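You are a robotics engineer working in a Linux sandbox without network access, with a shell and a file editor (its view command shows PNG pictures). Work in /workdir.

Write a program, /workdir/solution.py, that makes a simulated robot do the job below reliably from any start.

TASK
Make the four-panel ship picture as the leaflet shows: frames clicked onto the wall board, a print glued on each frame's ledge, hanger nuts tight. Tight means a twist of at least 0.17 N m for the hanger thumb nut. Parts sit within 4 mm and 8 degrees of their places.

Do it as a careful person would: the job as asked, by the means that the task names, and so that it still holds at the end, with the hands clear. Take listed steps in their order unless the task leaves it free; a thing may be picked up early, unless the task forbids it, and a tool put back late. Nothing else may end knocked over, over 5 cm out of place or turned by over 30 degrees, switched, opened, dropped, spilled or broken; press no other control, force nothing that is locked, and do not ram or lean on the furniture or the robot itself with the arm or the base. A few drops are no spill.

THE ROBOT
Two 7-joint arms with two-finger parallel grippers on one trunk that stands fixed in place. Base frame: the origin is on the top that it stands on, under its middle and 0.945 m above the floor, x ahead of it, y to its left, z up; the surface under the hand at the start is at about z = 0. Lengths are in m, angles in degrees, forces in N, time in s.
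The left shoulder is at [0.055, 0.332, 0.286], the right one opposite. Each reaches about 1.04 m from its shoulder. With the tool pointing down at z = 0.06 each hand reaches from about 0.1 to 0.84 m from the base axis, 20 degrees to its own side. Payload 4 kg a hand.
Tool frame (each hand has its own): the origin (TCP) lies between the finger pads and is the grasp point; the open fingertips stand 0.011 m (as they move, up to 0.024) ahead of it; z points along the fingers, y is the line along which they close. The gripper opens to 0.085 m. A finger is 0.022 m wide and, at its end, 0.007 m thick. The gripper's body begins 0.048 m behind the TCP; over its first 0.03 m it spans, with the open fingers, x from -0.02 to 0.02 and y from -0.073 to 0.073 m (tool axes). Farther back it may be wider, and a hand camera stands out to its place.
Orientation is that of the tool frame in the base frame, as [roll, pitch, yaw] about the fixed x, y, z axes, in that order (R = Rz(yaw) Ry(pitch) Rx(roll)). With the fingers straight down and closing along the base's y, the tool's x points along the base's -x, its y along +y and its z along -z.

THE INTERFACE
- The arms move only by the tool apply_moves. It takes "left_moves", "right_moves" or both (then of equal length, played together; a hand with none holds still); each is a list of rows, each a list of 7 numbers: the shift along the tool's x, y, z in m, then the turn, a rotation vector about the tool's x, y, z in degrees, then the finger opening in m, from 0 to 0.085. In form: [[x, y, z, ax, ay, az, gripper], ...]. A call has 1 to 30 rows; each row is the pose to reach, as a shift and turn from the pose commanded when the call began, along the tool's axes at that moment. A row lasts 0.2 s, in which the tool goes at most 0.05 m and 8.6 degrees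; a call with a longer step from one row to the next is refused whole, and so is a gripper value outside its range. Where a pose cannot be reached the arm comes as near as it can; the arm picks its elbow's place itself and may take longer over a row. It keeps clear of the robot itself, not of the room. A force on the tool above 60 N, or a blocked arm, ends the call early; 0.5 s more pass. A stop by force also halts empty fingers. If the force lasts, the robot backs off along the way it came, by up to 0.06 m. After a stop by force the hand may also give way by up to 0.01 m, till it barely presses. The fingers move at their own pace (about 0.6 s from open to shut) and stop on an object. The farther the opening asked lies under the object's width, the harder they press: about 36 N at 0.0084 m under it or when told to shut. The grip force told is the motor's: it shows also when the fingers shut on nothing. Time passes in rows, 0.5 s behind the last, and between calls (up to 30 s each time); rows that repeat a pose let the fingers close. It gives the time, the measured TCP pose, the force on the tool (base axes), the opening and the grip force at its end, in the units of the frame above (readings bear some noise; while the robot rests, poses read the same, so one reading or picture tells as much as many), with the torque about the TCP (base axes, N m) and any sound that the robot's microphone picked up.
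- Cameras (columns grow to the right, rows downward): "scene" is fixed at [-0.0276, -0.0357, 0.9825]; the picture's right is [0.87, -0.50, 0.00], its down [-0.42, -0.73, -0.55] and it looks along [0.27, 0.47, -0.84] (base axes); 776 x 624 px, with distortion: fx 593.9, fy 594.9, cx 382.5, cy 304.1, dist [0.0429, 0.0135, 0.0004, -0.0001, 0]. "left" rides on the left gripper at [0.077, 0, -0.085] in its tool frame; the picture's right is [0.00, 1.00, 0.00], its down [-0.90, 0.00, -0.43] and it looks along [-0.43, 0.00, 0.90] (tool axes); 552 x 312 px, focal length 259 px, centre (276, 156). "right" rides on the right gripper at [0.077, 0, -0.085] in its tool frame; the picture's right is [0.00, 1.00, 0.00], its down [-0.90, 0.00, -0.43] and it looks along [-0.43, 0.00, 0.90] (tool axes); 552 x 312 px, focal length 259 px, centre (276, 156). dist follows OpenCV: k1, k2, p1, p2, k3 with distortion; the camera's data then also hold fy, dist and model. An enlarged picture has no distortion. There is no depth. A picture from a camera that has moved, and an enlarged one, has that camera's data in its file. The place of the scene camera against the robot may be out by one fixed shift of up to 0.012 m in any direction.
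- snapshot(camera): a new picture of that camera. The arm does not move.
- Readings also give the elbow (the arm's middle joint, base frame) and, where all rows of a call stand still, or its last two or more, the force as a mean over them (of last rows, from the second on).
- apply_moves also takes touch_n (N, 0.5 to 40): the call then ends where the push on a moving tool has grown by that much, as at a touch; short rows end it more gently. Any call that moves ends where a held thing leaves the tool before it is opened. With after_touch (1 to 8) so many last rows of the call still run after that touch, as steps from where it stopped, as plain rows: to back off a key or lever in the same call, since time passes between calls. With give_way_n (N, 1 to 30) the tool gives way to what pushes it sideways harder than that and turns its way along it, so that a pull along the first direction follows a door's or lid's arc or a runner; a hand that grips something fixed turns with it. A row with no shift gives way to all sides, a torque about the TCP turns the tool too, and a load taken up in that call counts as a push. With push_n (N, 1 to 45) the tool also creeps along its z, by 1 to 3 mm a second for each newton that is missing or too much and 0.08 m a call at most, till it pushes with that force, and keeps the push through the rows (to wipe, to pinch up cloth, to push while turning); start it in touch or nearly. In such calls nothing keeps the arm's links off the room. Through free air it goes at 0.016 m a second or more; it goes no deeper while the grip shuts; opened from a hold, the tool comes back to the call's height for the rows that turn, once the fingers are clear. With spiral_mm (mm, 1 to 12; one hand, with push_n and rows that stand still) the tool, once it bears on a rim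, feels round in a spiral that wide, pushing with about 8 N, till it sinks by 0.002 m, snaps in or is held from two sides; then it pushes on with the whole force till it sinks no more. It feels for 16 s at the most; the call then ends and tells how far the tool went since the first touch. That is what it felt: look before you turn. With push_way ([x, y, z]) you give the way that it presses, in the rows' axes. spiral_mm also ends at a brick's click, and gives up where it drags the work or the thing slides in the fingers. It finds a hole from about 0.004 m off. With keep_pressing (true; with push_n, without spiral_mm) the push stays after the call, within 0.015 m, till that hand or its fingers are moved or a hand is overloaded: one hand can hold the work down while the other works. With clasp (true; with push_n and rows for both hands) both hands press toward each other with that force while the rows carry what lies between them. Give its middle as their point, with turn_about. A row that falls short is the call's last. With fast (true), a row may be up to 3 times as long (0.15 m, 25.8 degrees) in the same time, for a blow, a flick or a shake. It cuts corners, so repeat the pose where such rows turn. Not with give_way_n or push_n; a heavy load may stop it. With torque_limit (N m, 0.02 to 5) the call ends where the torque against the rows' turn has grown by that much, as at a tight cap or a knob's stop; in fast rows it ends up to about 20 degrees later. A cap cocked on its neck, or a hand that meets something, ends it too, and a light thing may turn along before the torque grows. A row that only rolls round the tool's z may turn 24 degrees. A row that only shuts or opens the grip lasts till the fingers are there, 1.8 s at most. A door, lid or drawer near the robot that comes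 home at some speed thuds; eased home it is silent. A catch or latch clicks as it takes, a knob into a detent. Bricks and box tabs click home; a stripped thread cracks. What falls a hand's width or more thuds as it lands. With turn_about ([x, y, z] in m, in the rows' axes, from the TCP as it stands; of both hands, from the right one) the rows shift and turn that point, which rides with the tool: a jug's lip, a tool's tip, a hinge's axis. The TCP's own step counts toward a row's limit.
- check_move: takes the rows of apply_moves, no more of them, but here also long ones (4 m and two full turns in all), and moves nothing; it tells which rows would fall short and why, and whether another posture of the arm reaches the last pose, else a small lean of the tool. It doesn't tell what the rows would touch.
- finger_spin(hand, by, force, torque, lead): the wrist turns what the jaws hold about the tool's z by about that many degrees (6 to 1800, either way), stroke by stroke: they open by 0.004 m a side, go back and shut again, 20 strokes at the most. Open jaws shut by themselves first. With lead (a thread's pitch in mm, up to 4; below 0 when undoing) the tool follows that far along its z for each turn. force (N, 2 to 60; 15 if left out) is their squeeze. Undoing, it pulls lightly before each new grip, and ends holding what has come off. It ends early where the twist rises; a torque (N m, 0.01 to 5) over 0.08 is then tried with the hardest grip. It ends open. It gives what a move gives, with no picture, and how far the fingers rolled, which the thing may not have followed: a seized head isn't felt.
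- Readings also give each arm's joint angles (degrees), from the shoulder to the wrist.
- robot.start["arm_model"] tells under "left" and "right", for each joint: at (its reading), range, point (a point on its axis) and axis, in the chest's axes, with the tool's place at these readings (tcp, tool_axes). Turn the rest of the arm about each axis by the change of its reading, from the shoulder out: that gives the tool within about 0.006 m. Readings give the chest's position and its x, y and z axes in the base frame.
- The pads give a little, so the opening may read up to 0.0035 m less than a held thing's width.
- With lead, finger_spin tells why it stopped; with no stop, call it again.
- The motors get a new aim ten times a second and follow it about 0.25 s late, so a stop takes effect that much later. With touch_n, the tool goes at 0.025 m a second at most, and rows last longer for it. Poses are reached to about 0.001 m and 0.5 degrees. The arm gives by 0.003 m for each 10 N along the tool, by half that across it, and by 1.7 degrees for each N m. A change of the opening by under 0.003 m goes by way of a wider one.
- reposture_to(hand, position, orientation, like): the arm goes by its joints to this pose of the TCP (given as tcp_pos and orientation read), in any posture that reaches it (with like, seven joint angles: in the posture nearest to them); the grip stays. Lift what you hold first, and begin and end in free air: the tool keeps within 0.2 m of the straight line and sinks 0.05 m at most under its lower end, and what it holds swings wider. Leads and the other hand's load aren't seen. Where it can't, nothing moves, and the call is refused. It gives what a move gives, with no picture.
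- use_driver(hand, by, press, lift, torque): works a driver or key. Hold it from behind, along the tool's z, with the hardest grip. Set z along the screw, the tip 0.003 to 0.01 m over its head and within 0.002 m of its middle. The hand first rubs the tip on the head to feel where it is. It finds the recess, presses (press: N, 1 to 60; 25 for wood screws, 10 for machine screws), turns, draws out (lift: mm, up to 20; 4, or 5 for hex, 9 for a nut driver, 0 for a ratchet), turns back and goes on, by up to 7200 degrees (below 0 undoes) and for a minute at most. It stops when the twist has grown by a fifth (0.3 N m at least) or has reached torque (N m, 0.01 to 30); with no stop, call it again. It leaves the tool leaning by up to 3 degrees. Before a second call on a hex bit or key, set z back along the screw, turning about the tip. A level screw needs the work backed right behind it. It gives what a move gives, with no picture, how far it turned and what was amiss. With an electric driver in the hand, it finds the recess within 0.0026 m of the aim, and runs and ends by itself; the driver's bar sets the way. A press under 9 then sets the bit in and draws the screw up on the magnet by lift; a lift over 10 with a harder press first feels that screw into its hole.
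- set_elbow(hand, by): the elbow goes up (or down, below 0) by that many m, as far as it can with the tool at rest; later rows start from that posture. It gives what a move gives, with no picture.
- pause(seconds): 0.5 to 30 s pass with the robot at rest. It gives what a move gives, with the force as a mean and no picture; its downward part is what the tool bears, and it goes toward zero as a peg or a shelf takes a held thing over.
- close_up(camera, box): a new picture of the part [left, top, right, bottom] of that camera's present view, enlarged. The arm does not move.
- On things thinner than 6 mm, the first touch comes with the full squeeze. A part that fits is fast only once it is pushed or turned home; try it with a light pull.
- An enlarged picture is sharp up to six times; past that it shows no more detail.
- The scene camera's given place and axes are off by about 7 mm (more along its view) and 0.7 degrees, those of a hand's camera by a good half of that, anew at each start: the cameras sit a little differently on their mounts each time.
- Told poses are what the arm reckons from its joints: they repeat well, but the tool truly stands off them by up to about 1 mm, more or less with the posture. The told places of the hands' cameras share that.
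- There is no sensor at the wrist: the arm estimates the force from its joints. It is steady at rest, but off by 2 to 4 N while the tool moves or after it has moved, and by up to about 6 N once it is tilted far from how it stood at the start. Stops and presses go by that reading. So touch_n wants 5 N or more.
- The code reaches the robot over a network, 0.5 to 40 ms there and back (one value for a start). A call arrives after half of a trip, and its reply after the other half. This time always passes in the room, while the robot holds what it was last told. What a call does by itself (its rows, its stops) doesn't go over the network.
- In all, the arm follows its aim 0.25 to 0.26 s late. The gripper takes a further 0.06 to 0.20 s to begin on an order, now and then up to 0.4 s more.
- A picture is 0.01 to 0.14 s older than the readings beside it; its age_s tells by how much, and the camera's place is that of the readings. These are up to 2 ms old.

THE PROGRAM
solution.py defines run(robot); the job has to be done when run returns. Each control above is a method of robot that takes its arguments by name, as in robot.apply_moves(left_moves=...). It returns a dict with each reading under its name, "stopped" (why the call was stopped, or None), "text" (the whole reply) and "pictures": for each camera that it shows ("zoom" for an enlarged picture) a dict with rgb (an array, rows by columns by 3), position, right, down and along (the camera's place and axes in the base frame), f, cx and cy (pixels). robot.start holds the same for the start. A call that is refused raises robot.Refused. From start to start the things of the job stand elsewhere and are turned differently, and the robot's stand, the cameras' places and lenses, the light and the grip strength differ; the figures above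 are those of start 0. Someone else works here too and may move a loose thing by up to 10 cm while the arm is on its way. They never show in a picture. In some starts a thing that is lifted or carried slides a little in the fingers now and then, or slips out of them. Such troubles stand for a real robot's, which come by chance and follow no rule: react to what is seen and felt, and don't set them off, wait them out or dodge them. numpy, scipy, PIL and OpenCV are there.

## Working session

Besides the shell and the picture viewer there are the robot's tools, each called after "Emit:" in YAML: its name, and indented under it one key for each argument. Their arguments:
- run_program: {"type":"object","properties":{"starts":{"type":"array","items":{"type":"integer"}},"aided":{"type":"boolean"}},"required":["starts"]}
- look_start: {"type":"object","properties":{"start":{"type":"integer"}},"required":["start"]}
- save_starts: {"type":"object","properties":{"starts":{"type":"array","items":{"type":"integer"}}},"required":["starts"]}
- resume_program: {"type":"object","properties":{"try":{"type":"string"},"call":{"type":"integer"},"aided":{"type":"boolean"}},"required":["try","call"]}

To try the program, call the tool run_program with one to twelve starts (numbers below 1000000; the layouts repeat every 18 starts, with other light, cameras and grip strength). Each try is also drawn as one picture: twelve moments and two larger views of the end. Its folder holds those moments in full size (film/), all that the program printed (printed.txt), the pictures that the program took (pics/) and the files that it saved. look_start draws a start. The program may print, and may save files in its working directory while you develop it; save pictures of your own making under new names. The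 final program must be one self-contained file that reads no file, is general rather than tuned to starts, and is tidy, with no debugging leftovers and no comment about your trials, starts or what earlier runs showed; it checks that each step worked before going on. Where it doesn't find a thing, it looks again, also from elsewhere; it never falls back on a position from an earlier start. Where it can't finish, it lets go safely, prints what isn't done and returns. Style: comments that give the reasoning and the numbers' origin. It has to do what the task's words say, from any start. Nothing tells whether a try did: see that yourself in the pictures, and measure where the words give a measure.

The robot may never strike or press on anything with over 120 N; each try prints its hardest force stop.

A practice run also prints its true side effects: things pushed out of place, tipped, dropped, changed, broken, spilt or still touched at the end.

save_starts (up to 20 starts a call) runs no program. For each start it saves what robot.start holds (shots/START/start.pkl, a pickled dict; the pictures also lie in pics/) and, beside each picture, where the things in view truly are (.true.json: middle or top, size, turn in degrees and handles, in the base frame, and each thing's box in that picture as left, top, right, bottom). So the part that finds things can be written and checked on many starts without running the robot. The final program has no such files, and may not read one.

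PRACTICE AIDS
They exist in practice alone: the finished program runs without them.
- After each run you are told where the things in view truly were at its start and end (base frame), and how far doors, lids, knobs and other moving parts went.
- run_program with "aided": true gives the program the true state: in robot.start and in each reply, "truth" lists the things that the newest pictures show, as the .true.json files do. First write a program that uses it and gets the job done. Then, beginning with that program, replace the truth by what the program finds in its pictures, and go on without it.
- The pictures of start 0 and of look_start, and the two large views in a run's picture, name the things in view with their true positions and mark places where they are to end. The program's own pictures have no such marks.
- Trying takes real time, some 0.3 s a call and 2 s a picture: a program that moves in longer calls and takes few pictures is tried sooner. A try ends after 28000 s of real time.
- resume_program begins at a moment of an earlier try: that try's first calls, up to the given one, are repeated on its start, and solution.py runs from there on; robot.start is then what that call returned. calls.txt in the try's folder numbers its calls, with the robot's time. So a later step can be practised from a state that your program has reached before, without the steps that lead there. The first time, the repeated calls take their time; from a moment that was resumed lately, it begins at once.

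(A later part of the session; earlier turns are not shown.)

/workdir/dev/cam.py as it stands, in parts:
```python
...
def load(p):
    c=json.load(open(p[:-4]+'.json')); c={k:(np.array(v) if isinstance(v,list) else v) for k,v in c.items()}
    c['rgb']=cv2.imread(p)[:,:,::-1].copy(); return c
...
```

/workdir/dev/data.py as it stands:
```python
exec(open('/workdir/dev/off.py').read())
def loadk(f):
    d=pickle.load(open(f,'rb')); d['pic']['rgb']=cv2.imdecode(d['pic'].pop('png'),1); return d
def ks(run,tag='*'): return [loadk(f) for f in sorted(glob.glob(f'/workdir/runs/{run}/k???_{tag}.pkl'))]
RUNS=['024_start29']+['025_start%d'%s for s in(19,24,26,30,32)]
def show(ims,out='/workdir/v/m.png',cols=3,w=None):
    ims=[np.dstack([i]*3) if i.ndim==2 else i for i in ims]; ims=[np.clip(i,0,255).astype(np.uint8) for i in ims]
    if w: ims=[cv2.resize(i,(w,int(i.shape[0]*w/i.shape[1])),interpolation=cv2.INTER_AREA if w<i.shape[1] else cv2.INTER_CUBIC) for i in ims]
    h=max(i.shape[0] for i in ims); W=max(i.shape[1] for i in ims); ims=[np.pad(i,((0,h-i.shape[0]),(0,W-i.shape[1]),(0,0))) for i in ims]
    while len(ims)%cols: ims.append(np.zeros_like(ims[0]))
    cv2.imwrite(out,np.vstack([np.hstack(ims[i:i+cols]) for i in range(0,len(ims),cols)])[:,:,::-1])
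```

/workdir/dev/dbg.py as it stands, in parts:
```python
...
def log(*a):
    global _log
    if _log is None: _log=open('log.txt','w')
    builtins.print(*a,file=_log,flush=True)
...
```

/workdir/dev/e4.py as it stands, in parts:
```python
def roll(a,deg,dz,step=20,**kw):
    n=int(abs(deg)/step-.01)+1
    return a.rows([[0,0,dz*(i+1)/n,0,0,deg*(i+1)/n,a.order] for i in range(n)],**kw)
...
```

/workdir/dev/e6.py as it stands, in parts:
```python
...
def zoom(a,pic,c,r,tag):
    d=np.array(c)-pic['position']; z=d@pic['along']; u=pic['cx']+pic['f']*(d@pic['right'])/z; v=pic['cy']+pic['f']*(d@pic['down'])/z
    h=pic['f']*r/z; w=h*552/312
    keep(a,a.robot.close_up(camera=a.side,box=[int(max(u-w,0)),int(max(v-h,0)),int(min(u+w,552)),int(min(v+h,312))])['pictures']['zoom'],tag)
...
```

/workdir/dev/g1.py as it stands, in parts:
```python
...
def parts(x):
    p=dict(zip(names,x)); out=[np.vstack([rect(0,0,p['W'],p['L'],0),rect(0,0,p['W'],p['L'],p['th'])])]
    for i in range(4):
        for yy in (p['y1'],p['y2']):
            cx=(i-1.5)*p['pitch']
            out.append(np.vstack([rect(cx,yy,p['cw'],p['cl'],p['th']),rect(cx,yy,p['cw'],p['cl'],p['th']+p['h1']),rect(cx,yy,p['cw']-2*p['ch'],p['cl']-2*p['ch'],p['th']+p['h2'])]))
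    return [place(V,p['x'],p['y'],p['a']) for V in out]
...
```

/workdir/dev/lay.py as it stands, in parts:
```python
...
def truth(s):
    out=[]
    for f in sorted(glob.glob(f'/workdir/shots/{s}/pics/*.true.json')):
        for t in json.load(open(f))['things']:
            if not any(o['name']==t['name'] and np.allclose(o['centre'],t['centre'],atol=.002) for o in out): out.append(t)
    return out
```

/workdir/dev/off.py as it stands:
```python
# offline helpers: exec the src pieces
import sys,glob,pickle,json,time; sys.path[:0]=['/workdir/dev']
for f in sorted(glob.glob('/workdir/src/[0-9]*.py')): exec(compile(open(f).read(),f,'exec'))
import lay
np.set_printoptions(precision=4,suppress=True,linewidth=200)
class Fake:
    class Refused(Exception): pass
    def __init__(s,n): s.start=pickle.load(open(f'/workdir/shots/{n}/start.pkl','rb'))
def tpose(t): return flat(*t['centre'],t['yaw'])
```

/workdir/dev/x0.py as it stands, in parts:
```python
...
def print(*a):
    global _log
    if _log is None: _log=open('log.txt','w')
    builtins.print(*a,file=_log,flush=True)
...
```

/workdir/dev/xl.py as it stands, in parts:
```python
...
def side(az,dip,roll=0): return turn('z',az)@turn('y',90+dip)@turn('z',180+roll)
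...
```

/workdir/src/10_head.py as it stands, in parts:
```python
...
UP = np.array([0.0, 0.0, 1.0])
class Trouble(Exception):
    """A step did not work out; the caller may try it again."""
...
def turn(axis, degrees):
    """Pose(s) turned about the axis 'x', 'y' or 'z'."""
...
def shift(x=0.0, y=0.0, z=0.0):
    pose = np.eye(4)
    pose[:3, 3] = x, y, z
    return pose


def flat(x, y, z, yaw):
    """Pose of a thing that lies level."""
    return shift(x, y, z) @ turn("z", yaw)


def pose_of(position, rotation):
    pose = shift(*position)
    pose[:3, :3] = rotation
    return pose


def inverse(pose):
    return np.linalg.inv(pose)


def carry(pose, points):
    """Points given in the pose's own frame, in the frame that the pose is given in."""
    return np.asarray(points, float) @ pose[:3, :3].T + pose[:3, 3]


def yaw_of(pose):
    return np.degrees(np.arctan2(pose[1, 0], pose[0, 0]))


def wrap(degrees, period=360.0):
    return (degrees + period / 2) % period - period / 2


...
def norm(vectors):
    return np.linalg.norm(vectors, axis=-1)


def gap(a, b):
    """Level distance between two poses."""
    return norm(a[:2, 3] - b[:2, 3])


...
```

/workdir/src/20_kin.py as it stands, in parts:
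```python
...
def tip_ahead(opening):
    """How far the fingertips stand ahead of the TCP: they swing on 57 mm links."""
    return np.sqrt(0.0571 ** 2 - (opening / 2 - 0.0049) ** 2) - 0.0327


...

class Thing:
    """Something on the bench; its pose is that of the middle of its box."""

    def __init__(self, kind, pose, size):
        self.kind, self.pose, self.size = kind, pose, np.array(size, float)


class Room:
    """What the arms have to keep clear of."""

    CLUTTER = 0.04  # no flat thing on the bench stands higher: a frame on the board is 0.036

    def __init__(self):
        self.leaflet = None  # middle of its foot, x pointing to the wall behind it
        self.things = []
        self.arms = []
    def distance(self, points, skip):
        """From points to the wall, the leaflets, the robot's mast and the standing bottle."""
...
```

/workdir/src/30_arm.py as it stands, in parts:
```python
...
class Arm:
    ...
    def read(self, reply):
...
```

```bash
cd /workdir; python3 - <<'E'
exec(open('/workdir/dev/data.py').read())
import cam
ims=[cam.load(f)['rgb'] for f in ['runs/013_start0/pics/014_left.png','runs/013_start0/pics/021_left.png','runs/013_start0/pics/043_left.png']]
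ims+=[cam.load(f)['rgb'] for f in sorted(glob.glob('runs/00[34]_start0/pics/*zoom.png'))[:9]]
show(ims,cols=3,w=552)
E
```

```text
(no output)
```

View /workdir/v/m.png

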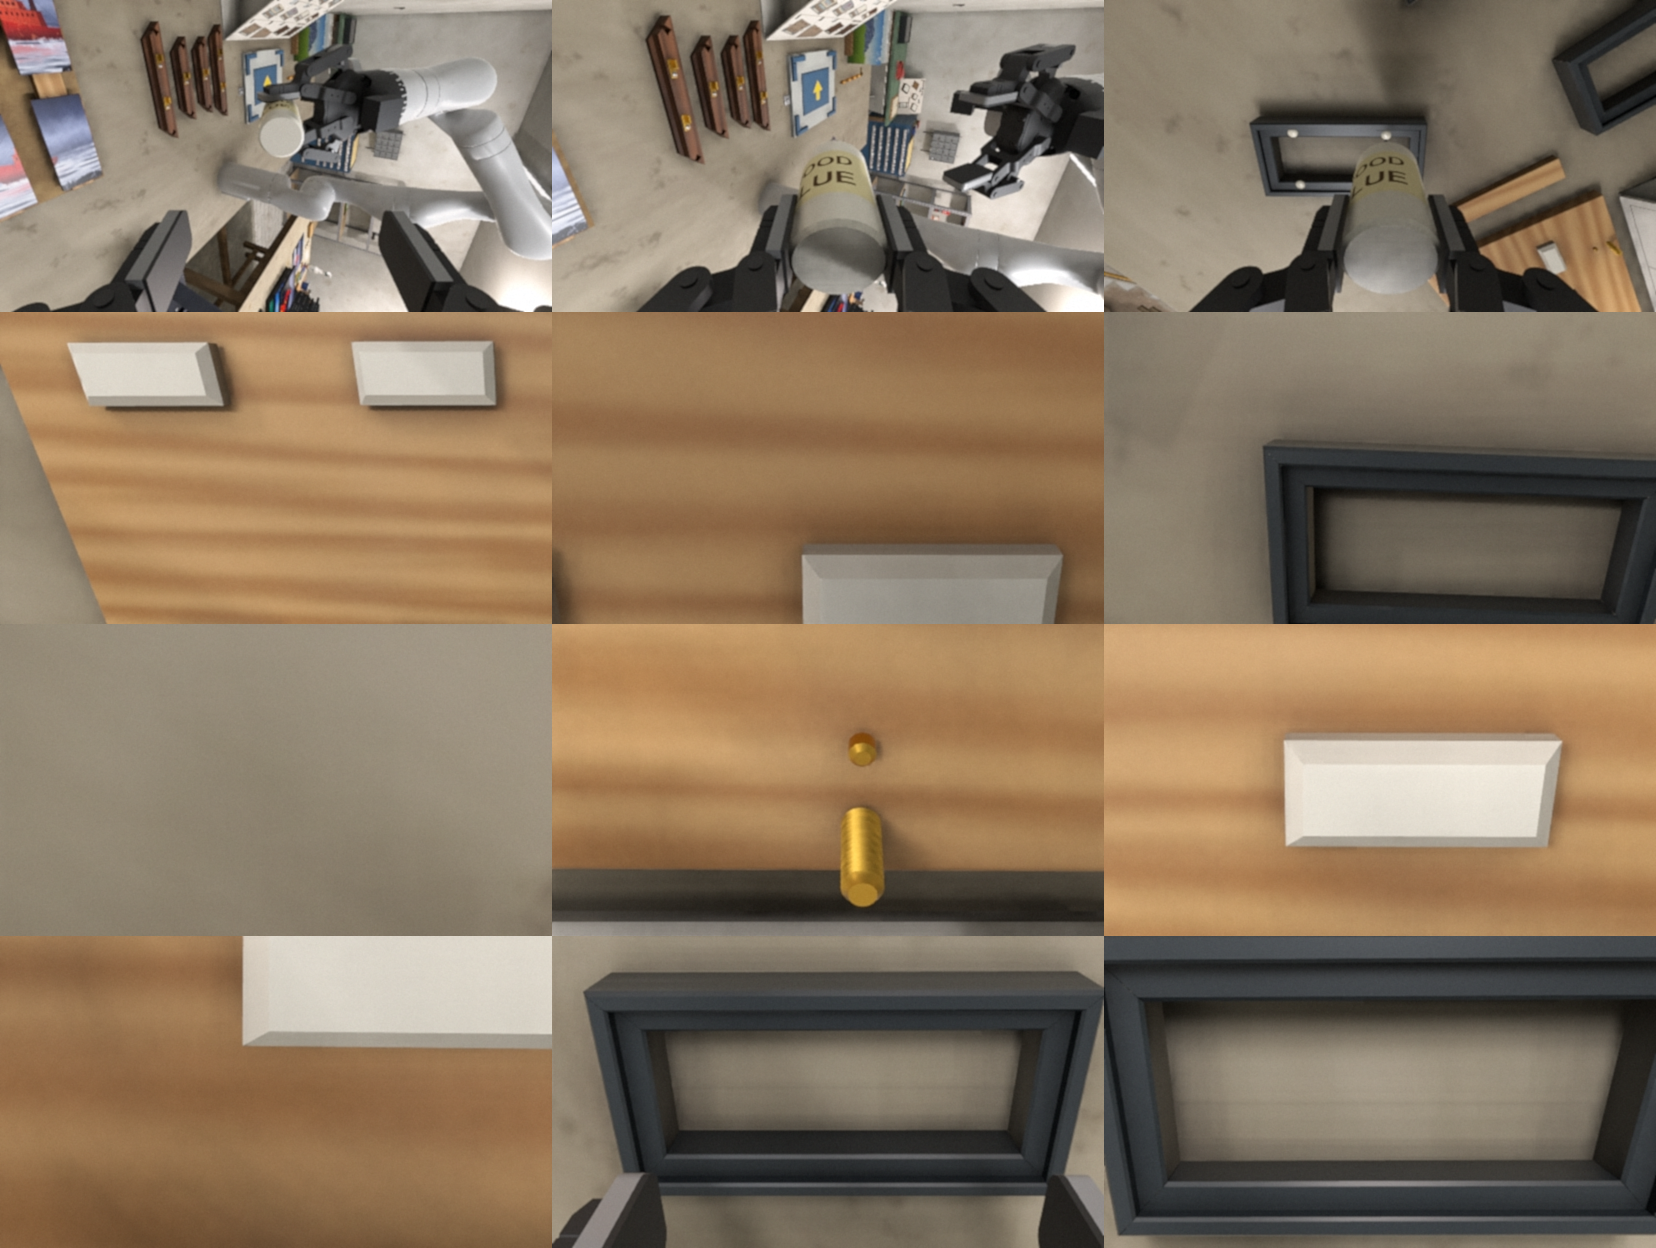

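```bash
cd /workdir; cat > src/15_parts.py <<'E'


# ---------------------------------------------------------------- the parts

def rectangle(width, length, x=0.0, y=0.0):
    return np.array([[-1, -1], [1, -1], [1, 1], [-1, 1]]) * [width / 2, length / 2] + [x, y]


def circle(diameter, x=0.0, y=0.0, corners=20):
    angle = np.linspace(0, 2 * np.pi, corners, endpoint=False)
    return np.c_[np.cos(angle), np.sin(angle)] * diameter / 2 + [x, y]


def ramp(value, low, high):
    return np.clip((value - low) / (high - low), 0, 1)


class Kind:
    """A sort of thing: its box, its edges and its colour.

    loops are (corners, top, foot), heights over the underside; the first is the outline, the others
    are of another colour. A hole's corners run clockwise. foot is None where only the top edge
    shows. colour rates pixels by (red - green) and (green - blue), both as parts of the brightness,
    and by the brightness; the bench is (0, 0, 1). The thing looks the same every period degrees.
    """

    def __init__(self, name, size, period=180, colour=None, loops=(), rests_at=0.0):
        self.name, self.size, self.period, self.colour = name, np.array(size), period, colour
        self.loops = loops or [(rectangle(*size[:2]), size[2], 0.0)]
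        self.rests_at = rests_at  # height of its underside as it is laid out
        self.radius = norm(self.size[:2]) / 2
        samples = []  # points on the edges, with the edge's direction and its face's normal
        for corners, top, foot in self.loops:
            for a, b in zip(corners, np.roll(corners, -1, 0)):
                along = np.r_[b - a, 0] / norm(b - a)
                count = int(norm(b - a) / np.clip(self.radius / 20, 0.0015, 0.005)) + 1
                for part in (np.arange(count) + 1) / (count + 1):
                    for z, normal in ((top, UP), (foot, np.cross(along, UP))):
                        if z is not None:
                            samples.append([[*(a + part * (b - a)), z - size[2] / 2], along, normal])
        self.points, self.tangents, self.normals = np.swapaxes(samples, 0, 1)


def wooden(red, yellow, bright):
    return ramp(red + yellow, 0.1, 0.26)


def brassy(red, yellow, bright):
    return ramp(yellow, 0.22, 0.45)


def printed(red, yellow, bright):
    """The prints are blue all over, but for the red ship."""
    return np.maximum(ramp(-yellow, 0.03, 0.13), ramp(red - yellow, 0.1, 0.3))


# All sizes are measured on the parts. The board's x runs along its row of frames, its y to the edge
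# with the studs; each frame clicks over two clips.
SLOTS = (np.arange(4) - 1.5) * 0.089
SLOT_Y = -0.018
STUDS = (-0.12, 0.12)
STUD_Y = 0.0905
BOARD = Kind("board", (0.37, 0.2, 0.014), 360, wooden, [(rectangle(0.37, 0.2), 0.014, 0.0)] + [
    (rectangle(0.0443, 0.0183, x, SLOT_Y + y), 0.0197, 0.014) for x in SLOTS for y in (-0.0505, 0.0505)])
FRAME = Kind("frame", (0.073, 0.148, 0.022), 180, lambda red, yellow, bright: -np.log(bright) / 0.8,
             [(rectangle(0.073, 0.148), 0.022, 0.0), (rectangle(0.045, 0.12)[::-1], 0.017, 0.0)])
PRINT = Kind("print", (0.058, 0.133, 0.005), 180, printed, rests_at=0.018)
HANGER = Kind("hanger", (0.022, 0.052, 0.004), 360, brassy, [(rectangle(0.022, 0.052), 0.004, 0.0)] + [
    (circle(d, 0, y)[::-1], 0.004, None) for d, y in ((0.009, 0.017), (0.0075, -0.004), (0.0056, -0.018))])
NUT = Kind("nut", (0.025, 0.025, 0.014), 30, brassy,
           [(circle(0.025, corners=12), 0.014, 0.0), (circle(0.0065)[::-1], 0.014, None)])
BOTTLE = Kind("glue bottle", (0.038, 0.038, 0.125), 1, lambda red, yellow, bright: ramp(-yellow, 0.15, 0.33),
              [(circle(0.019), 0.1, None), (circle(0.038), 0.075, 0.0)])
HANGER_REST = Kind("hanger rest", (0.024, 0.15, 0.01), 180, wooden)
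PRINT_REST = Kind("print rest", (0.082, 0.157, 0.008))  # the share of its base under one print
LEAFLET = Kind("leaflet", (0.03, 0.42, 0.006), 180,  # the white strip along its foot
               lambda red, yellow, bright: np.log(bright * (1 - yellow)) / 0.4)


class Thing:
    """Something on the bench; its pose is that of the middle of its box."""

    def __init__(self, kind, pose):
        self.kind, self.pose, self.size, self.name = kind, pose, kind.size, kind.name
E
python3 - <<'E'
import re
s=open('/workdir/src/20_kin.py').read()
a=s.index('class Thing:'); b=s.index('class Room:')
open('/workdir/src/20_kin.py','w').write(s[:a]+s[b:])
E
cat > src/40_vision.py <<'E'


# ---------------------------------------------------------------- reading pictures

def nudge(step):
    """Pose of a shift and a rotation vector, six numbers."""
    return pose_of(step[:3], cv2.Rodrigues(np.radians(step[3:]))[0])


# How far a fit may be expected to change a pose: shifts along and turns about the thing's own axes.
SLIDING = np.array([0.01, 0.01, 0, 0, 0, 10])
LOOSE = np.array([0.01, 0.01, 0.01, 10, 10, 10])


def finger_boxes(tool, opening):
    """Boxes (pose, size) round the pads and their links, with 3 mm to spare."""
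    half, tip = opening / 2, tip_ahead(opening)
    return [(tool @ shift(0, side * y, z), size) for side in (1, -1) for y, z, size in (
        (half + 0.005, tip - 0.025, (0.028, 0.015, 0.056)), (half + 0.022, tip - 0.065, (0.04, 0.055, 0.06)))]


class Match:
    """Points on a thing's edges, and the lines in one picture that they were found on."""

    def __init__(self, view, points, pixels, across, weights):
        self.view, self.points, self.pixels, self.across = view, points, pixels, across
        self.weights = weights

    def misses(self, pose, mount=None):
        return ((self.view.pixels(carry(pose, self.points), mount) - self.pixels) * self.across).sum(1)


def adjust(matches, pose, freedom):
    """The pose near the given one that fits the matches best."""
    def errors(step):
        moved = pose @ nudge(step * freedom)
        return np.concatenate([step] + [m.misses(moved) * m.weights for m in matches])

    return pose @ nudge(least_squares(errors, np.zeros(6), method="lm", diff_step=1e-4).x * freedom)


class View:
    """A picture of a hand camera."""

    def __init__(self, picture, arm):
        self.rgb = picture["rgb"].astype(np.float32)
        axes = Rotation.from_matrix(np.column_stack([picture[k] for k in ("right", "down", "along")]))
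        self.told = pose_of(picture["position"], axes.as_matrix())
        self.focal, self.centre = picture["f"], np.array([picture["cx"], picture["cy"]]) - 0.5
        self.arm, self.fingers = arm, finger_boxes(arm.pose, arm.opening)

    @property
    def eye(self):
        return (self.told @ self.arm.mount)[:3, 3]

    def pixels(self, points, mount=None):
        seen = carry(inverse(self.told @ (self.arm.mount if mount is None else mount)), points)
        return self.centre + self.focal * seen[..., :2] / np.maximum(seen[..., 2:], 1e-3)

    def sample(self, image, pixels):
        pixels = pixels.astype(np.float32)
        return cv2.remap(image, pixels[..., 0], pixels[..., 1], cv2.INTER_LINEAR, borderMode=cv2.BORDER_REPLICATE)

    def shows(self, points, things=()):
        """Whether points are in the picture, and hidden neither by the fingers nor by the things."""
        pixels = self.pixels(points)
        shown = ((pixels > 2) & (pixels < np.array(self.rgb.shape[1::-1]) - 3)).all(-1)
        for pose, size in self.fingers + [(t.pose, t.size + 0.001) for t in things]:
            eye = carry(inverse(pose), self.eye)
            way = carry(inverse(pose), points) - eye + 1e-9
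            a, b = ((side * np.array(size) / 2 - eye) / way for side in (-1, 1))
            shown &= np.maximum(np.minimum(a, b).max(-1), 0) > np.minimum(np.maximum(a, b).min(-1), 1)
        return shown

    def colours(self, points):
        """Red - green, green - blue and brightness at points, all against the bench's colour."""
        rgb = (self.sample(self.rgb, self.pixels(points)) + 4) / self.arm.tint
        bright = rgb.mean(-1)
        return (rgb[..., 0] - rgb[..., 1]) / bright, (rgb[..., 1] - rgb[..., 2]) / bright, bright

    def plan(self, z, step):
        """A level grid of points over what the picture shows of the bench, and which are shown."""
        x, y = np.meshgrid(np.arange(-0.1, 0.68, step), self.eye[1] + np.arange(-0.45, 0.45, step))
        points = np.dstack([x, y, np.full(x.shape, z)])
        return points, self.shows(points) & (self.arm.room.distance(points, self.arm.room.things) > 0.004)

    def bench_colour(self):
        """The commonest hue at the bench's height is the bench's own."""
        points, shown = self.plan(0, 0.008)
        rgb = self.sample(self.rgb, self.pixels(points))[shown] + 4
        hue = np.diff(np.log(rgb))
        count = (norm(hue[:, None] - hue[None, ::11]) < 0.03).sum(0)
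        return np.median(rgb[norm(hue - hue[::11][count.argmax()]) < 0.04], 0)

    def candidates(self, kind, least):
        """(contrast, pose) wherever a patch of the kind's shape and colour stands out, best first."""
        step = np.clip(kind.radius / 20, 0.0016, 0.005)
        points, shown = self.plan(kind.rests_at + kind.loops[0][1], step)
        rating = kind.colour(*self.colours(points))
        rating = np.where(shown, rating, np.median(rating[shown])).astype(np.float32)
        half = int((kind.radius + 0.012) / step) + 1
        rating = cv2.copyMakeBorder(rating, *[half] * 4, cv2.BORDER_CONSTANT, value=float(np.median(rating)))
        yaws = np.arange(0, kind.period, np.clip(np.degrees(1.5 * step / kind.radius), 3, 15))
        contrast = []
        for yaw in yaws:
            patch, around = np.zeros((2, 2 * half + 1, 2 * half + 1), np.uint8)
            for i, (corners, _, _) in sorted(enumerate(kind.loops), key=lambda l: -np.ptp(l[1][0])):
                outline = np.int32((corners @ turn("z", yaw)[:2, :2].T / step + half) * 16)
                cv2.fillPoly(patch, [outline], int(i == 0), shift=4)
            around = cv2.dilate(patch, np.ones((3, 3)), iterations=int(0.008 / step) + 1) - patch
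            contrast.append(cv2.matchTemplate(rating, np.float32(patch / patch.sum() - around / around.sum()), cv2.TM_CCORR))
        best = np.max(contrast, 0)
        peaks = np.argwhere((best == ndimage.maximum_filter(best, int(kind.size[:2].min() / step))) & (best > least))
        return sorted(((best[i, j], flat(*points[i, j, :2], kind.rests_at + kind.size[2] / 2,
                                         yaws[np.argmax([c[i, j] for c in contrast])]))
                       for i, j in peaks), key=lambda c: -c[0])

    def profiles(self, kind, pose, reach, things):
        """Samples across the thing's visible edges, as far as reach to each side.

        Gives the edge points as a Match, the offsets in pixels and the contrast at each of them.
        """
        points = carry(pose, kind.points)
        sight = self.eye - points
        seen = (kind.normals @ pose[:3, :3].T * sight).sum(1) > 0.08 * norm(sight)
        seen &= self.shows(points, things)
        if seen.sum() < 12:
            raise Trouble("the %s is not in sight" % kind.name)
        pixels = self.pixels(points[seen])
        along = self.pixels(carry(pose, kind.points[seen] + 1e-4 * kind.tangents[seen])) - pixels
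        across = along[:, ::-1] * [1, -1] / norm(along)[:, None]
        step = max(reach * self.focal / np.median(norm(sight)) / 15, 0.25)
        offsets, blur = np.arange(-15, 16) * step, max(step, 0.8)
        colours = self.sample(cv2.GaussianBlur(self.rgb, (0, 0), blur),
                              pixels[:, None] + offsets[:, None] * across[:, None])
        colours = ndimage.gaussian_filter1d(colours, 0.5 / step, axis=1, mode="nearest") if step < 1 else colours
        contrast = norm(np.gradient(colours, axis=1)) * blur / step / (colours.mean((1, 2))[:, None] + 40)
        return Match(self, kind.points[seen], pixels, across, None), offsets, contrast

    def match(self, kind, pose, reach, freedom=LOOSE, things=()):
        """Finds a thing's edges within reach of where the pose has them.

        Gives the match, the pose that fits it, and the share of the edges that were found there.
        """
        # First all shifts and turns are tried, which does not get caught on single wrong edges.
        unit = np.array([1, 1, 0, 0, 0, np.degrees(1 / kind.radius)])
        grid = np.array(list(itertools.product(range(-9, 10), range(-9, 10), range(-5, 6))))
        while True:
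            match, offsets, contrast = self.profiles(kind, pose, 1.5 * reach, things)
            steps = np.diag(unit * reach / 9)[[0, 1, 5]]
            slopes = np.array([match.misses(pose @ nudge(s)) for s in steps]) / (offsets[1] - offsets[0])
            index = np.clip(np.rint(grid @ slopes).astype(int) + 15, 0, 30)
            score = np.tanh(contrast / 0.08)[np.arange(len(contrast)), index].sum(1)
            pose = pose @ nudge(grid[score.argmax()] @ steps)
            reach /= 3
            if reach < 0.002:
                break
        # Then each point goes to the clearest edge close by, and outliers count less and less.
        for reach in (0.003, 0.002, 0.001, 0.001):
            match, offsets, contrast = self.profiles(kind, pose, reach, things)
            left, middle, right = contrast[:, :-2], contrast[:, 1:-1], contrast[:, 2:]
            clear = np.tanh(middle / 0.05) * (middle > left) * (middle >= right)
            near = 1 / (1 + (4 * offsets[1:-1] / offsets[-1]) ** 2)
            at = np.arange(len(clear)), (clear * near).argmax(1)
            bend = np.minimum(left - 2 * middle + right, -1e-9)[at]
            found = offsets[1:-1][at[1]] + (offsets[1] - offsets[0]) * np.clip((left - right)[at] / bend / 2, -1, 1)
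            match.pixels = match.pixels + found[:, None] * match.across
            # Neighbouring points err together: a picture counts as 30 of them, each good to half a pixel.
            match.weights = clear[at] * near[at[1]] * 2 * np.sqrt(30 / max(len(found), 60))
            pose = adjust([match], pose, freedom)
        good = (np.abs(match.misses(pose)) < offsets[-1] / 3) & (clear[at] > 0.3)
        return match, pose, good.mean()
E
cat >> dev/data.py <<'E'
class FA:
    def __init__(s,room): s.room=room; s.mount=np.eye(4); s.tint=np.ones(3)
def views(run,tag='*',arms=None):
    room=Room(); arms=arms or {h:FA(room) for h in('left','right')}; out=[]
    for k in ks(run,tag):
        a=arms[k['side']]; a.pose=k['tool']; a.opening=k['opening']; v=View(k['pic'],a); v.k=k; out.append(v)
    return out
KIND={'wall board':BOARD,'small box frame':FRAME,'brass wall hanger':HANGER,'hanger thumb nut':NUT,'small glue bottle':BOTTLE,'hanger rest':HANGER_REST,**{n+' print':PRINT for n in('bow','rock','wave','stern')}}
def things(run):
    out=[]
    for t in pickle.load(open(f'/workdir/runs/{run}/truth.pkl','rb')):
        if t['name'] in KIND:
            k=KIND[t['name']]; p=tpose(t)
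            if k is BOARD: p[2,3]=.007
            if k is PRINT: p[2,3]=.0205
            if k is BOTTLE: p[2,3]=.0625
            if k is HANGER_REST: p=p@turn('z',90)
            th=Thing(k,p); th.name=t['name']; th.t=t; out.append(th)
    return out
def draw(v,kind,pose,im=None,sc=1,col=(0,255,0)):
    if im is None: im=cv2.resize(v.rgb,None,fx=sc,fy=sc,interpolation=cv2.INTER_CUBIC).clip(0,255).astype(np.uint8)
    P=carry(pose,kind.points); s=v.eye-P; ok=((kind.normals@pose[:3,:3].T*s).sum(1)>.08*norm(s))&v.shows(P)
    for u in (v.pixels(P[ok])+.5)*sc-.5: cv2.circle(im,tuple(np.int32(u*16)),12,col,-1,cv2.LINE_AA,4)
    return im
E
cat > /tmp/d.py <<'E'
exec(open('/workdir/dev/data.py').read())
from collections import defaultdict
R=defaultdict(lambda:([],[],[]))
for r in RUNS:
    T=things(r); V=views(r,'survey'); V[0].arm.room.leaflet=shift(.55,5,0)@shift(-.1)
    best=defaultdict(float)
    for v in V:
        t0=time.time(); v.arm.tint=v.bench_colour()
        for k in(BOARD,FRAME,PRINT,HANGER,NUT,BOTTLE,HANGER_REST):
            for c,p in v.candidates(k,.25):
                m=[t for t in T if t.kind is k and gap(t.pose,p)<.02]
                if m:
                    best[m[0]]=max(best[m[0]],c)
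                    if c>.5: R[k.name][2].append(abs(wrap(yaw_of(p)-yaw_of(m[0].pose),k.period)))
                else: R[k.name][1].append(c)
    print(r,[np.int32(v.bench_colour()).tolist() for v in V],time.time()-t0)
    for t in T: R[t.kind.name][0].append(best[t])
for k,(a,b,c) in R.items(): print(k,'true',np.sort(a).round(2)[:12],'false',len(b),np.sort(b)[::-1].round(2)[:14],'yaw',np.sort(c)[::-1][:5].round())
E
python3 /tmp/d.py
```

```text
024_start29 [[157, 144, 130], [159, 146, 131], [181, 171, 162], [174, 165, 155], [157, 149, 139], [157, 148, 137]] 1.3072218894958496
025_start19 [[176, 165, 146], [139, 130, 115], [182, 178, 163], [155, 151, 137], [161, 157, 141], [137, 132, 118]] 1.3328275680541992
025_start24 [[151, 149, 138], [144, 142, 131], [199, 185, 166], [180, 166, 148], [158, 146, 130], [156, 145, 129]] 1.3675198554992676
025_start26 [[160, 146, 129], [136, 123, 109], [175, 163, 146], [162, 150, 133], [149, 139, 122], [138, 128, 112]] 1.4057753086090088
025_start30 [[130, 124, 115], [128, 120, 110], [123, 116, 103], [119, 113, 101], [123, 116, 104], [153, 155, 153]] 1.343973159790039
025_start32 [[157, 154, 154], [129, 126, 126], [157, 156, 157], [137, 135, 135], [116, 114, 113], [97, 96, 95]] 1.3654687404632568
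frame true [0.   0.   0.   0.   0.29 0.31 0.35 0.36 0.38 0.42 0.43 0.46] false 170 [0.81 0.76 0.76 0.69 0.68 0.64 0.59 0.56 0.55 0.55 0.52 0.49 0.49 0.47] yaw [6. 3. 2. 2. 1.]
print true [0.49 0.53 0.64 0.67 0.68 0.68 0.7  0.72 0.88 0.88 0.89 0.89] false 211 [0.69 0.69 0.69 0.67 0.66 0.66 0.62 0.61 0.58 0.57 0.57 0.55 0.54 0.51] yaw [5. 4. 3. 3. 3.]
hanger true [0.61 0.74 0.75 0.76 0.77 0.78 0.79 0.8  0.81 0.82 0.83 0.84] false 29 [0.62 0.61 0.6  0.6  0.43 0.43 0.43 0.43 0.42 0.42 0.42 0.42 0.41 0.41] yaw [180. 179. 179. 178. 178.]
nut true [0.   0.4  0.46 0.8  0.83 0.83 0.83 0.84 0.84 0.85 0.86 0.86] false 134 [0.69 0.68 0.68 0.67 0.67 0.67 0.67 0.67 0.67 0.66 0.66 0.66 0.66 0.66] yaw [13. 13. 13. 12. 12.]
glue bottle true [0.73 0.79 0.81 0.81 0.85 0.85] false 415 [0.7  0.69 0.67 0.67 0.66 0.65 0.65 0.65 0.64 0.63 0.63 0.62 0.62 0.62] yaw [0. 0. 0. 0. 0.]
hanger rest true [0.81 0.84 0.85 0.87 0.88 0.91] false 1014 [0.83 0.81 0.81 0.8  0.8  0.78 0.78 0.78 0.77 0.77 0.76 0.76 0.76 0.76] yaw [3. 2. 2. 2. 2.]
board true [0.76 0.83 0.84 0.85 0.85 0.92] false 23 [0.61 0.44 0.4  0.4  0.4  0.39 0.39 0.37 0.36 0.32 0.3  0.28 0.27 0.27] yaw [1. 1. 1. 1. 1.]
```

```bash
cd /workdir; grep "snapshot" -B1 runs/025_start30/log.txt | sed -n 16p | cut -c1-150; python3 - <<'E'
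exec(open('/workdir/dev/data.py').read())
for n in range(18):
    s=Fake(n).start['pictures']['scene']; h=s['position']-s['along']*s['position'][2]/s['along'][2]; T=lay.truth(n)
    B=[t for t in T if 'board' in t['name']][0]['centre']; P=np.array([t['centre'] for t in T if any(k in t['name'] for k in('print','box frame','thumb','wall hanger'))])
    lf=[t['centre'] for t in T if 'leaflet' in t['name']]
    print(n,h[:2].round(2),B[:2],(P[:,1].min()-h[1]).round(2),(P[:,1].max()-h[1]).round(2),P[:,0].min(),P[:,0].max(),lf)
show([k['pic']['rgb'] for k in ks('025_start30','survey')[4:]+ks('025_start32','survey')[4:]],cols=2)
E
```

```text
  #23 l t=63 apply_ 2r[0.0, 0.0, 0.0, -0.0, -0.0, 0.0, 85.0]  p=[270.4, 898.8, 397.2] f=[-2.0, 1.5, -0.6] w=85.2 gf=0.1 q=[-65, 31, 4, 49, 4, 85, -22]
0 [0.29 0.52] [0.318, 0.5] -0.48 0.47 0.133 0.505 []
1 [0.4  0.57] [0.309, 0.459] -0.53 0.37 0.068 0.497 [[0.534, 0.44, 0.133]]
2 [0.69 0.36] [0.32, 0.504] -0.32 0.65 0.096 0.509 []
3 [0.41 0.49] [0.318, 0.5] -0.51 0.51 0.104 0.507 []
4 [0.39 0.58] [0.268, 0.5] -0.53 0.4 0.05 0.416 [[0.491, 0.495, 0.133]]
5 [0.38 0.55] [0.318, 0.5] -0.55 0.46 0.104 0.49 []
6 [0.29 0.49] [0.18, 0.545] -0.41 0.5 0.097 0.438 []
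7 [0.47 0.57] [0.298, 0.486] -0.49 0.45 0.102 0.481 []
8 [0.35 0.54] [0.268, 0.45] -0.6 0.41 0.034 0.453 [[0.489, 0.45, 0.133]]
9 [0.41 0.46] [0.323, 0.512] -0.41 0.56 0.161 0.469 []
10 [0.42 0.41] [0.315, 0.436] -0.5 0.54 0.079 0.451 []
11 [0.41 0.53] [0.222, 0.515] -0.58 0.46 0.182 0.486 []
12 [ 0.29 -0.08] [0.213, -0.089] -0.52 0.44 0.052 0.492 [[0.533, -0.113, 0.133]]
13 [0.42 0.53] [0.321, 0.496] -0.5 0.48 0.069 0.509 []
14 [0.37 0.13] [0.324, 0.198] -0.4 0.58 0.093 0.472 [[0.541, 0.207, 0.133]]
15 [0.46 0.51] [0.317, 0.49] -0.51 0.48 0.096 0.474 [[0.543, 0.523, 0.133]]
16 [0.43 0.57] [0.318, 0.5] -0.55 0.4 0.083 0.503 []
17 [0.45 0.54] [0.318, 0.5] -0.51 0.46 0.133 0.499 [[0.539, 0.5, 0.133]]
```

View /workdir/v/m.png

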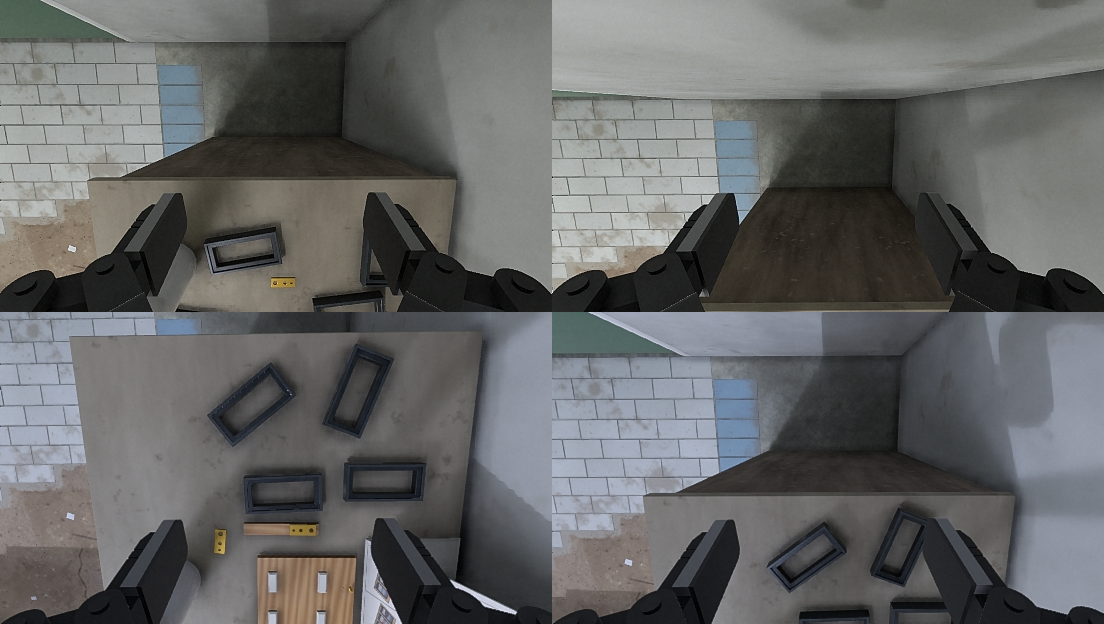

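```bash
cd /workdir; python3 - <<'E'
s=open('src/40_vision.py').read()
s=s.replace('''    def plan(self, z, step):
        """A level grid of points over what the picture shows of the bench, and which are shown."""
        x, y = np.meshgrid(np.arange(-0.1, 0.68, step), self.eye[1] + np.arange(-0.45, 0.45, step))
        points = np.dstack([x, y, np.full(x.shape, z)])
        return points, self.shows(points) & (self.arm.room.distance(points, self.arm.room.things) > 0.004)
''','''    def plan(self, z, step, things=()):
        """A level grid of points over the bench, and which of them show something else than the things."""
        x, y = np.meshgrid(np.arange(-0.08, 0.66, step), self.eye[1] + np.arange(-0.4, 0.4, step))
        points = np.dstack([x, y, np.full(x.shape, z)])
        return points, self.shows(self.eye + (points - self.eye) * self.eye[2] / (self.eye[2] - z), things)
''')
s=s.replace("def candidates(self, kind, least):","def candidates(self, kind, things):").replace("kind.loops[0][1], step)","kind.loops[0][1], step, things)").replace("(best > least)","(best > 0.3)")
open('src/40_vision.py','w').write(s)
E
cat > /tmp/d.py <<'E'
exec(open('/workdir/dev/data.py').read())
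from collections import defaultdict
R=defaultdict(lambda:([],[],[]))
for r in RUNS:
    T=things(r); V=views(r,'survey'); by=[t for t in T if t.kind is BOARD][0].pose[1,3]; V=[v for v in V if abs(v.eye[1]-by)<.62]
    best=defaultdict(lambda:(0,0,0)); t0=time.time()
    order=(BOARD,PRINT,FRAME,BOTTLE,HANGER,NUT,HANGER_REST)
    for v in V:
        v.arm.tint=v.bench_colour()
        for n,k in enumerate(order):
            for c,p in v.candidates(k,[t for t in T if t.kind in order[:n] and not(k is HANGER_REST and t.kind is HANGER)])[:6]:
                try: m_,p,s=v.match(k,p,.004,SLIDING)
                except Trouble: continue
                m=[t for t in T if t.kind is k and gap(t.pose,p)<.012]
                if m: best[m[0]]=max(best[m[0]],(c*s,c,s))
                else: R[k.name][1].append((c*s,c,s,int(r[-2:]),p[0,3],p[1,3]))
    for t in T: R[t.kind.name][0].append((*best[t],int(r[-2:]),*t.pose[:2,3]))
    print(r,time.time()-t0)
f=lambda L:' '.join('%.2f(%.2f,%.2f s%d %.2f %.2f)'%x for x in L)
for k,(a,b,c) in R.items(): print(k,'true',f(sorted(a)[:5]),'\n   false',len(b),f(sorted(b)[::-1][:5]))
E
python3 /tmp/d.py
```

```text
024_start29 7.5754382610321045
025_start19 7.242743730545044
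025_start24 7.866410970687866
025_start26 7.908445835113525
025_start30 8.570182085037231
025_start32 8.293639898300171
print true 0.78(0.89,0.88 s24 0.33 0.07) 0.82(0.92,0.90 s29 0.43 0.17) 0.83(0.89,0.93 s24 0.34 0.16) 0.85(0.88,0.96 s30 0.45 -0.42) 0.85(0.90,0.94 s19 0.40 0.12) 
   false 75 0.55(0.58,0.95 s30 0.29 -0.40) 0.55(0.59,0.94 s30 0.45 -0.40) 0.55(0.59,0.94 s30 0.45 -0.40) 0.52(0.65,0.80 s26 0.39 0.05) 0.50(0.65,0.78 s26 0.41 0.05)
frame true 0.00(0.00,0.00 s24 0.18 0.97) 0.00(0.00,0.00 s26 0.17 0.95) 0.00(0.00,0.00 s30 0.12 0.17) 0.00(0.00,0.00 s32 0.28 0.52) 0.26(0.40,0.64 s29 0.45 0.82) 
   false 54 0.45(0.54,0.84 s30 0.22 0.35) 0.45(0.58,0.78 s30 0.43 0.23) 0.43(0.55,0.79 s30 0.13 0.19) 0.43(0.54,0.79 s26 0.18 0.97) 0.40(0.49,0.81 s24 0.19 0.97)
glue bottle true 0.59(0.75,0.79 s26 0.32 0.22) 0.63(0.77,0.82 s30 0.37 -0.22) 0.72(0.77,0.94 s29 0.29 0.28) 0.74(0.80,0.93 s24 0.34 0.29) 0.75(0.86,0.87 s32 0.42 -0.06) 
   false 66 0.55(0.80,0.68 s24 0.56 0.32) 0.52(0.73,0.71 s29 0.61 0.49) 0.50(0.78,0.64 s19 0.61 0.28) 0.49(0.80,0.61 s24 0.64 0.45) 0.47(0.78,0.60 s29 0.61 0.37)
hanger true 0.60(0.60,1.00 s29 0.18 0.67) 0.67(0.75,0.90 s26 0.03 0.64) 0.68(0.77,0.88 s30 0.29 0.28) 0.71(0.79,0.90 s24 0.18 0.69) 0.76(0.76,1.00 s26 0.37 0.69) 
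   false 28 0.26(0.43,0.60 s32 0.09 0.10) 0.24(0.42,0.58 s24 0.26 0.30) 0.24(0.42,0.58 s29 0.36 0.33) 0.24(0.43,0.55 s26 0.10 0.43) 0.24(0.41,0.58 s29 0.56 0.48)
hanger rest true 0.74(0.79,0.94 s24 0.24 0.71) 0.80(0.82,0.97 s29 0.32 0.73) 0.80(0.86,0.94 s19 0.32 0.68) 0.87(0.87,1.00 s30 0.29 0.14) 0.88(0.88,1.00 s32 0.28 0.44) 
   false 112 0.65(0.80,0.81 s24 0.23 0.70) 0.64(0.75,0.85 s30 0.28 -0.47) 0.62(0.78,0.80 s30 0.45 -0.47) 0.62(0.73,0.84 s19 0.40 0.08) 0.61(0.70,0.87 s29 0.27 0.73)
board true 0.54(0.76,0.71 s24 0.18 0.55) 0.74(0.83,0.89 s29 0.22 0.52) 0.77(0.84,0.92 s30 0.21 -0.09) 0.80(0.85,0.94 s26 0.27 0.45) 0.80(0.85,0.94 s19 0.31 0.46) 
   false 11 0.44(0.61,0.73 s29 0.22 0.47) 0.28(0.51,0.56 s26 0.27 0.26) 0.24(0.42,0.57 s19 0.31 0.37) 0.21(0.39,0.55 s24 0.18 0.58) 0.21(0.40,0.52 s24 0.18 0.48)
nut true 0.36(0.39,0.91 s30 0.05 -0.25) 0.79(0.79,0.99 s29 0.36 -0.05) 0.79(0.81,0.97 s26 0.11 0.43) 0.80(0.84,0.95 s32 0.09 0.10) 0.80(0.84,0.95 s19 0.14 0.24) 
   false 10 0.71(0.82,0.87 s19 0.56 0.48) 0.67(0.78,0.86 s29 0.56 0.49) 0.66(0.79,0.84 s32 0.58 0.19) 0.64(0.73,0.88 s24 0.50 0.51) 0.59(0.71,0.83 s30 0.56 -0.06)
```

```bash
cd /workdir; cat > /tmp/e.py <<'E'
exec(open('/workdir/dev/data.py').read())
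ims=[]
for r,i in(('025_start24',5),('025_start26',5),('025_start30',3),('025_start32',3)):
    v=views(r,'survey')[i]; v.arm.tint=v.bench_colour()
    P,sh=v.plan(.015,.002); red,yel,br=v.colours(P)
    ims+=[v.sample(v.rgb,v.pixels(P))*(.5+.5*sh[...,None]),(-np.log(br)/.8)*128+64,(-red-yel)*400+64]
show(ims,cols=6,w=300)
E
python3 /tmp/e.py
```

```text
(no output)
```

View /workdir/v/m.png

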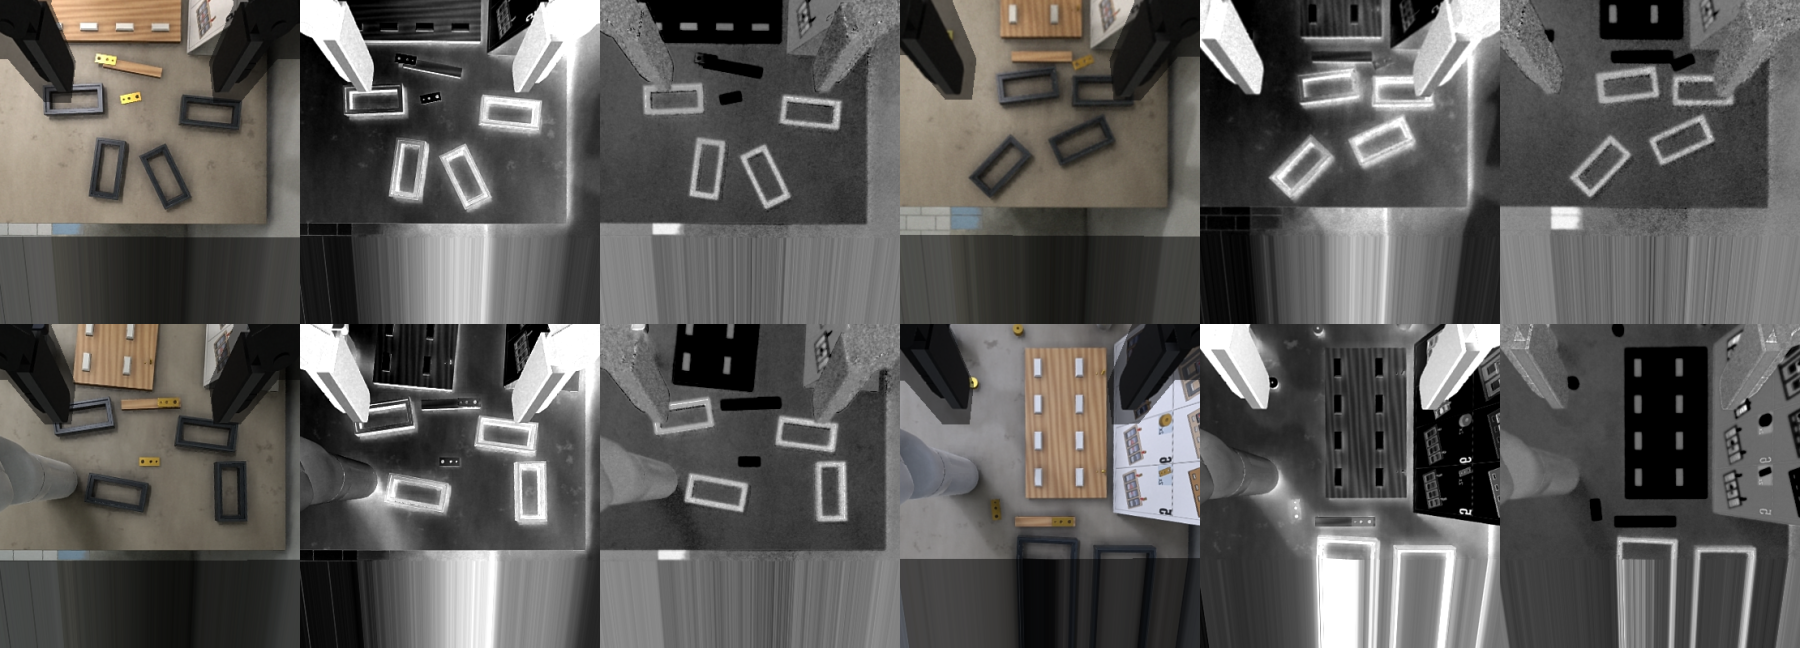

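```bash
cd /workdir; python3 - <<'E'
s=open('src/15_parts.py').read()
s=s.replace("lambda red, yellow, bright: -np.log(bright) / 0.8,","lambda red, yellow, bright: ramp(-red - yellow, 0.06, 0.24),")
s=s.replace("lambda red, yellow, bright: np.log(bright * (1 - yellow)) / 0.4)","lambda red, yellow, bright: ramp(-red - yellow, 0.02, 0.09) * ramp(bright, 0.6, 0.9))")
open('src/15_parts.py','w').write(s)
E
python3 /tmp/d.py | grep -A1 "^frame"; cat > /tmp/e.py <<'E'
exec(open('/workdir/dev/data.py').read())
for r in RUNS:
    T=things(r); V=[v for v in views(r) if v.k['tag'] in('survey','board')]; B=[t for t in T if t.kind is BOARD][0]
    print(r,[(t['centre'][0]-.0965,t['centre'][1],t['yaw']+90) for t in pickle.load(open(f'runs/{r}/truth.pkl','rb')) if 'leaflet' in t['name']])
    for v in V:
        if v.k['tag']=='survey':
            v.arm.tint=v.bench_colour()
            if abs(v.eye[1]-B.pose[1,3])<.3: print('   %.2f'%v.eye[1],[(round(float(c),2),(p[:2,3]-[.015,0]).round(3).tolist(),round(wrap(yaw_of(p),180))) for c,p in v.candidates(LEAFLET,T)[:3]])
E
python3 /tmp/e.py
```

```text
frame true 0.42(0.58,0.73 s26 0.42 0.77) 0.46(0.51,0.90 s24 0.44 0.83) 0.47(0.59,0.80 s24 0.10 0.79) 0.50(0.56,0.89 s30 0.12 0.17) 0.51(0.54,0.94 s29 0.45 0.82) 
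   false 6 0.22(0.36,0.61 s26 0.37 0.77) 0.22(0.36,0.60 s26 0.37 0.77) 0.18(0.35,0.51 s19 0.36 0.77) 0.15(0.33,0.45 s19 0.41 0.77) 0.15(0.35,0.42 s19 0.36 0.77)
024_start29 [(0.4355, 0.509, -3.0)]
   0.35 [(0.38, [0.43, 0.39], -3), (0.38, [0.435, 0.495], -3), (0.37, [0.425, 0.365], -6)]
   0.65 [(0.54, [0.435, 0.526], -3), (0.54, [0.435, 0.511], -3), (0.52, [0.43, 0.491], -3)]
025_start19 [(0.4375, 0.44, -3.0)]
   0.35 [(0.47, [0.435, 0.379], -3), (0.44, [0.43, 0.319], -3), (0.36, [0.43, 0.294], -3)]
   0.65 [(0.51, [0.435, 0.444], -3), (0.41, [0.44, 0.499], -3), (0.33, [0.43, 0.339], -3)]
025_start24 [(0.38949999999999996, 0.466, 2.0)]
   0.35 [(0.55, [0.625, 0.3], 0), (0.55, [0.625, 0.32], 0), (0.52, [0.625, 0.27], 0)]
   0.65 [(0.65, [0.39, 0.459], 3), (0.54, [0.395, 0.399], 3), (0.46, [0.385, 0.554], 3)]
025_start26 [(0.39249999999999996, 0.45, 0.0)]
   0.35 [(0.52, [0.625, 0.3], 0), (0.52, [0.625, 0.325], 0), (0.48, [0.625, 0.25], 0)]
   0.65 [(0.61, [0.39, 0.461], 0), (0.5, [0.625, 0.596], 0), (0.5, [0.625, 0.466], 0)]
025_start30 [(0.4365, -0.113, 3.0)]
   -0.25 [(0.54, [0.435, -0.12], 3), (0.41, [0.44, -0.22], 3), (0.4, [0.43, -0.05], 3)]
   0.05 [(0.34, [0.43, 0.06], 3), (0.34, [0.435, -0.03], 3), (0.33, [0.43, 0.04], 3)]
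025_start32 [(0.4445, 0.207, 0.0)]
   0.05 [(0.43, [0.445, 0.214], 0), (0.43, [0.445, 0.234], 0), (0.33, [0.445, 0.024], 0)]
   0.35 [(0.37, [0.45, 0.205], 0), (0.35, [0.45, 0.295], 0), (0.35, [0.45, 0.34], 0)]
```

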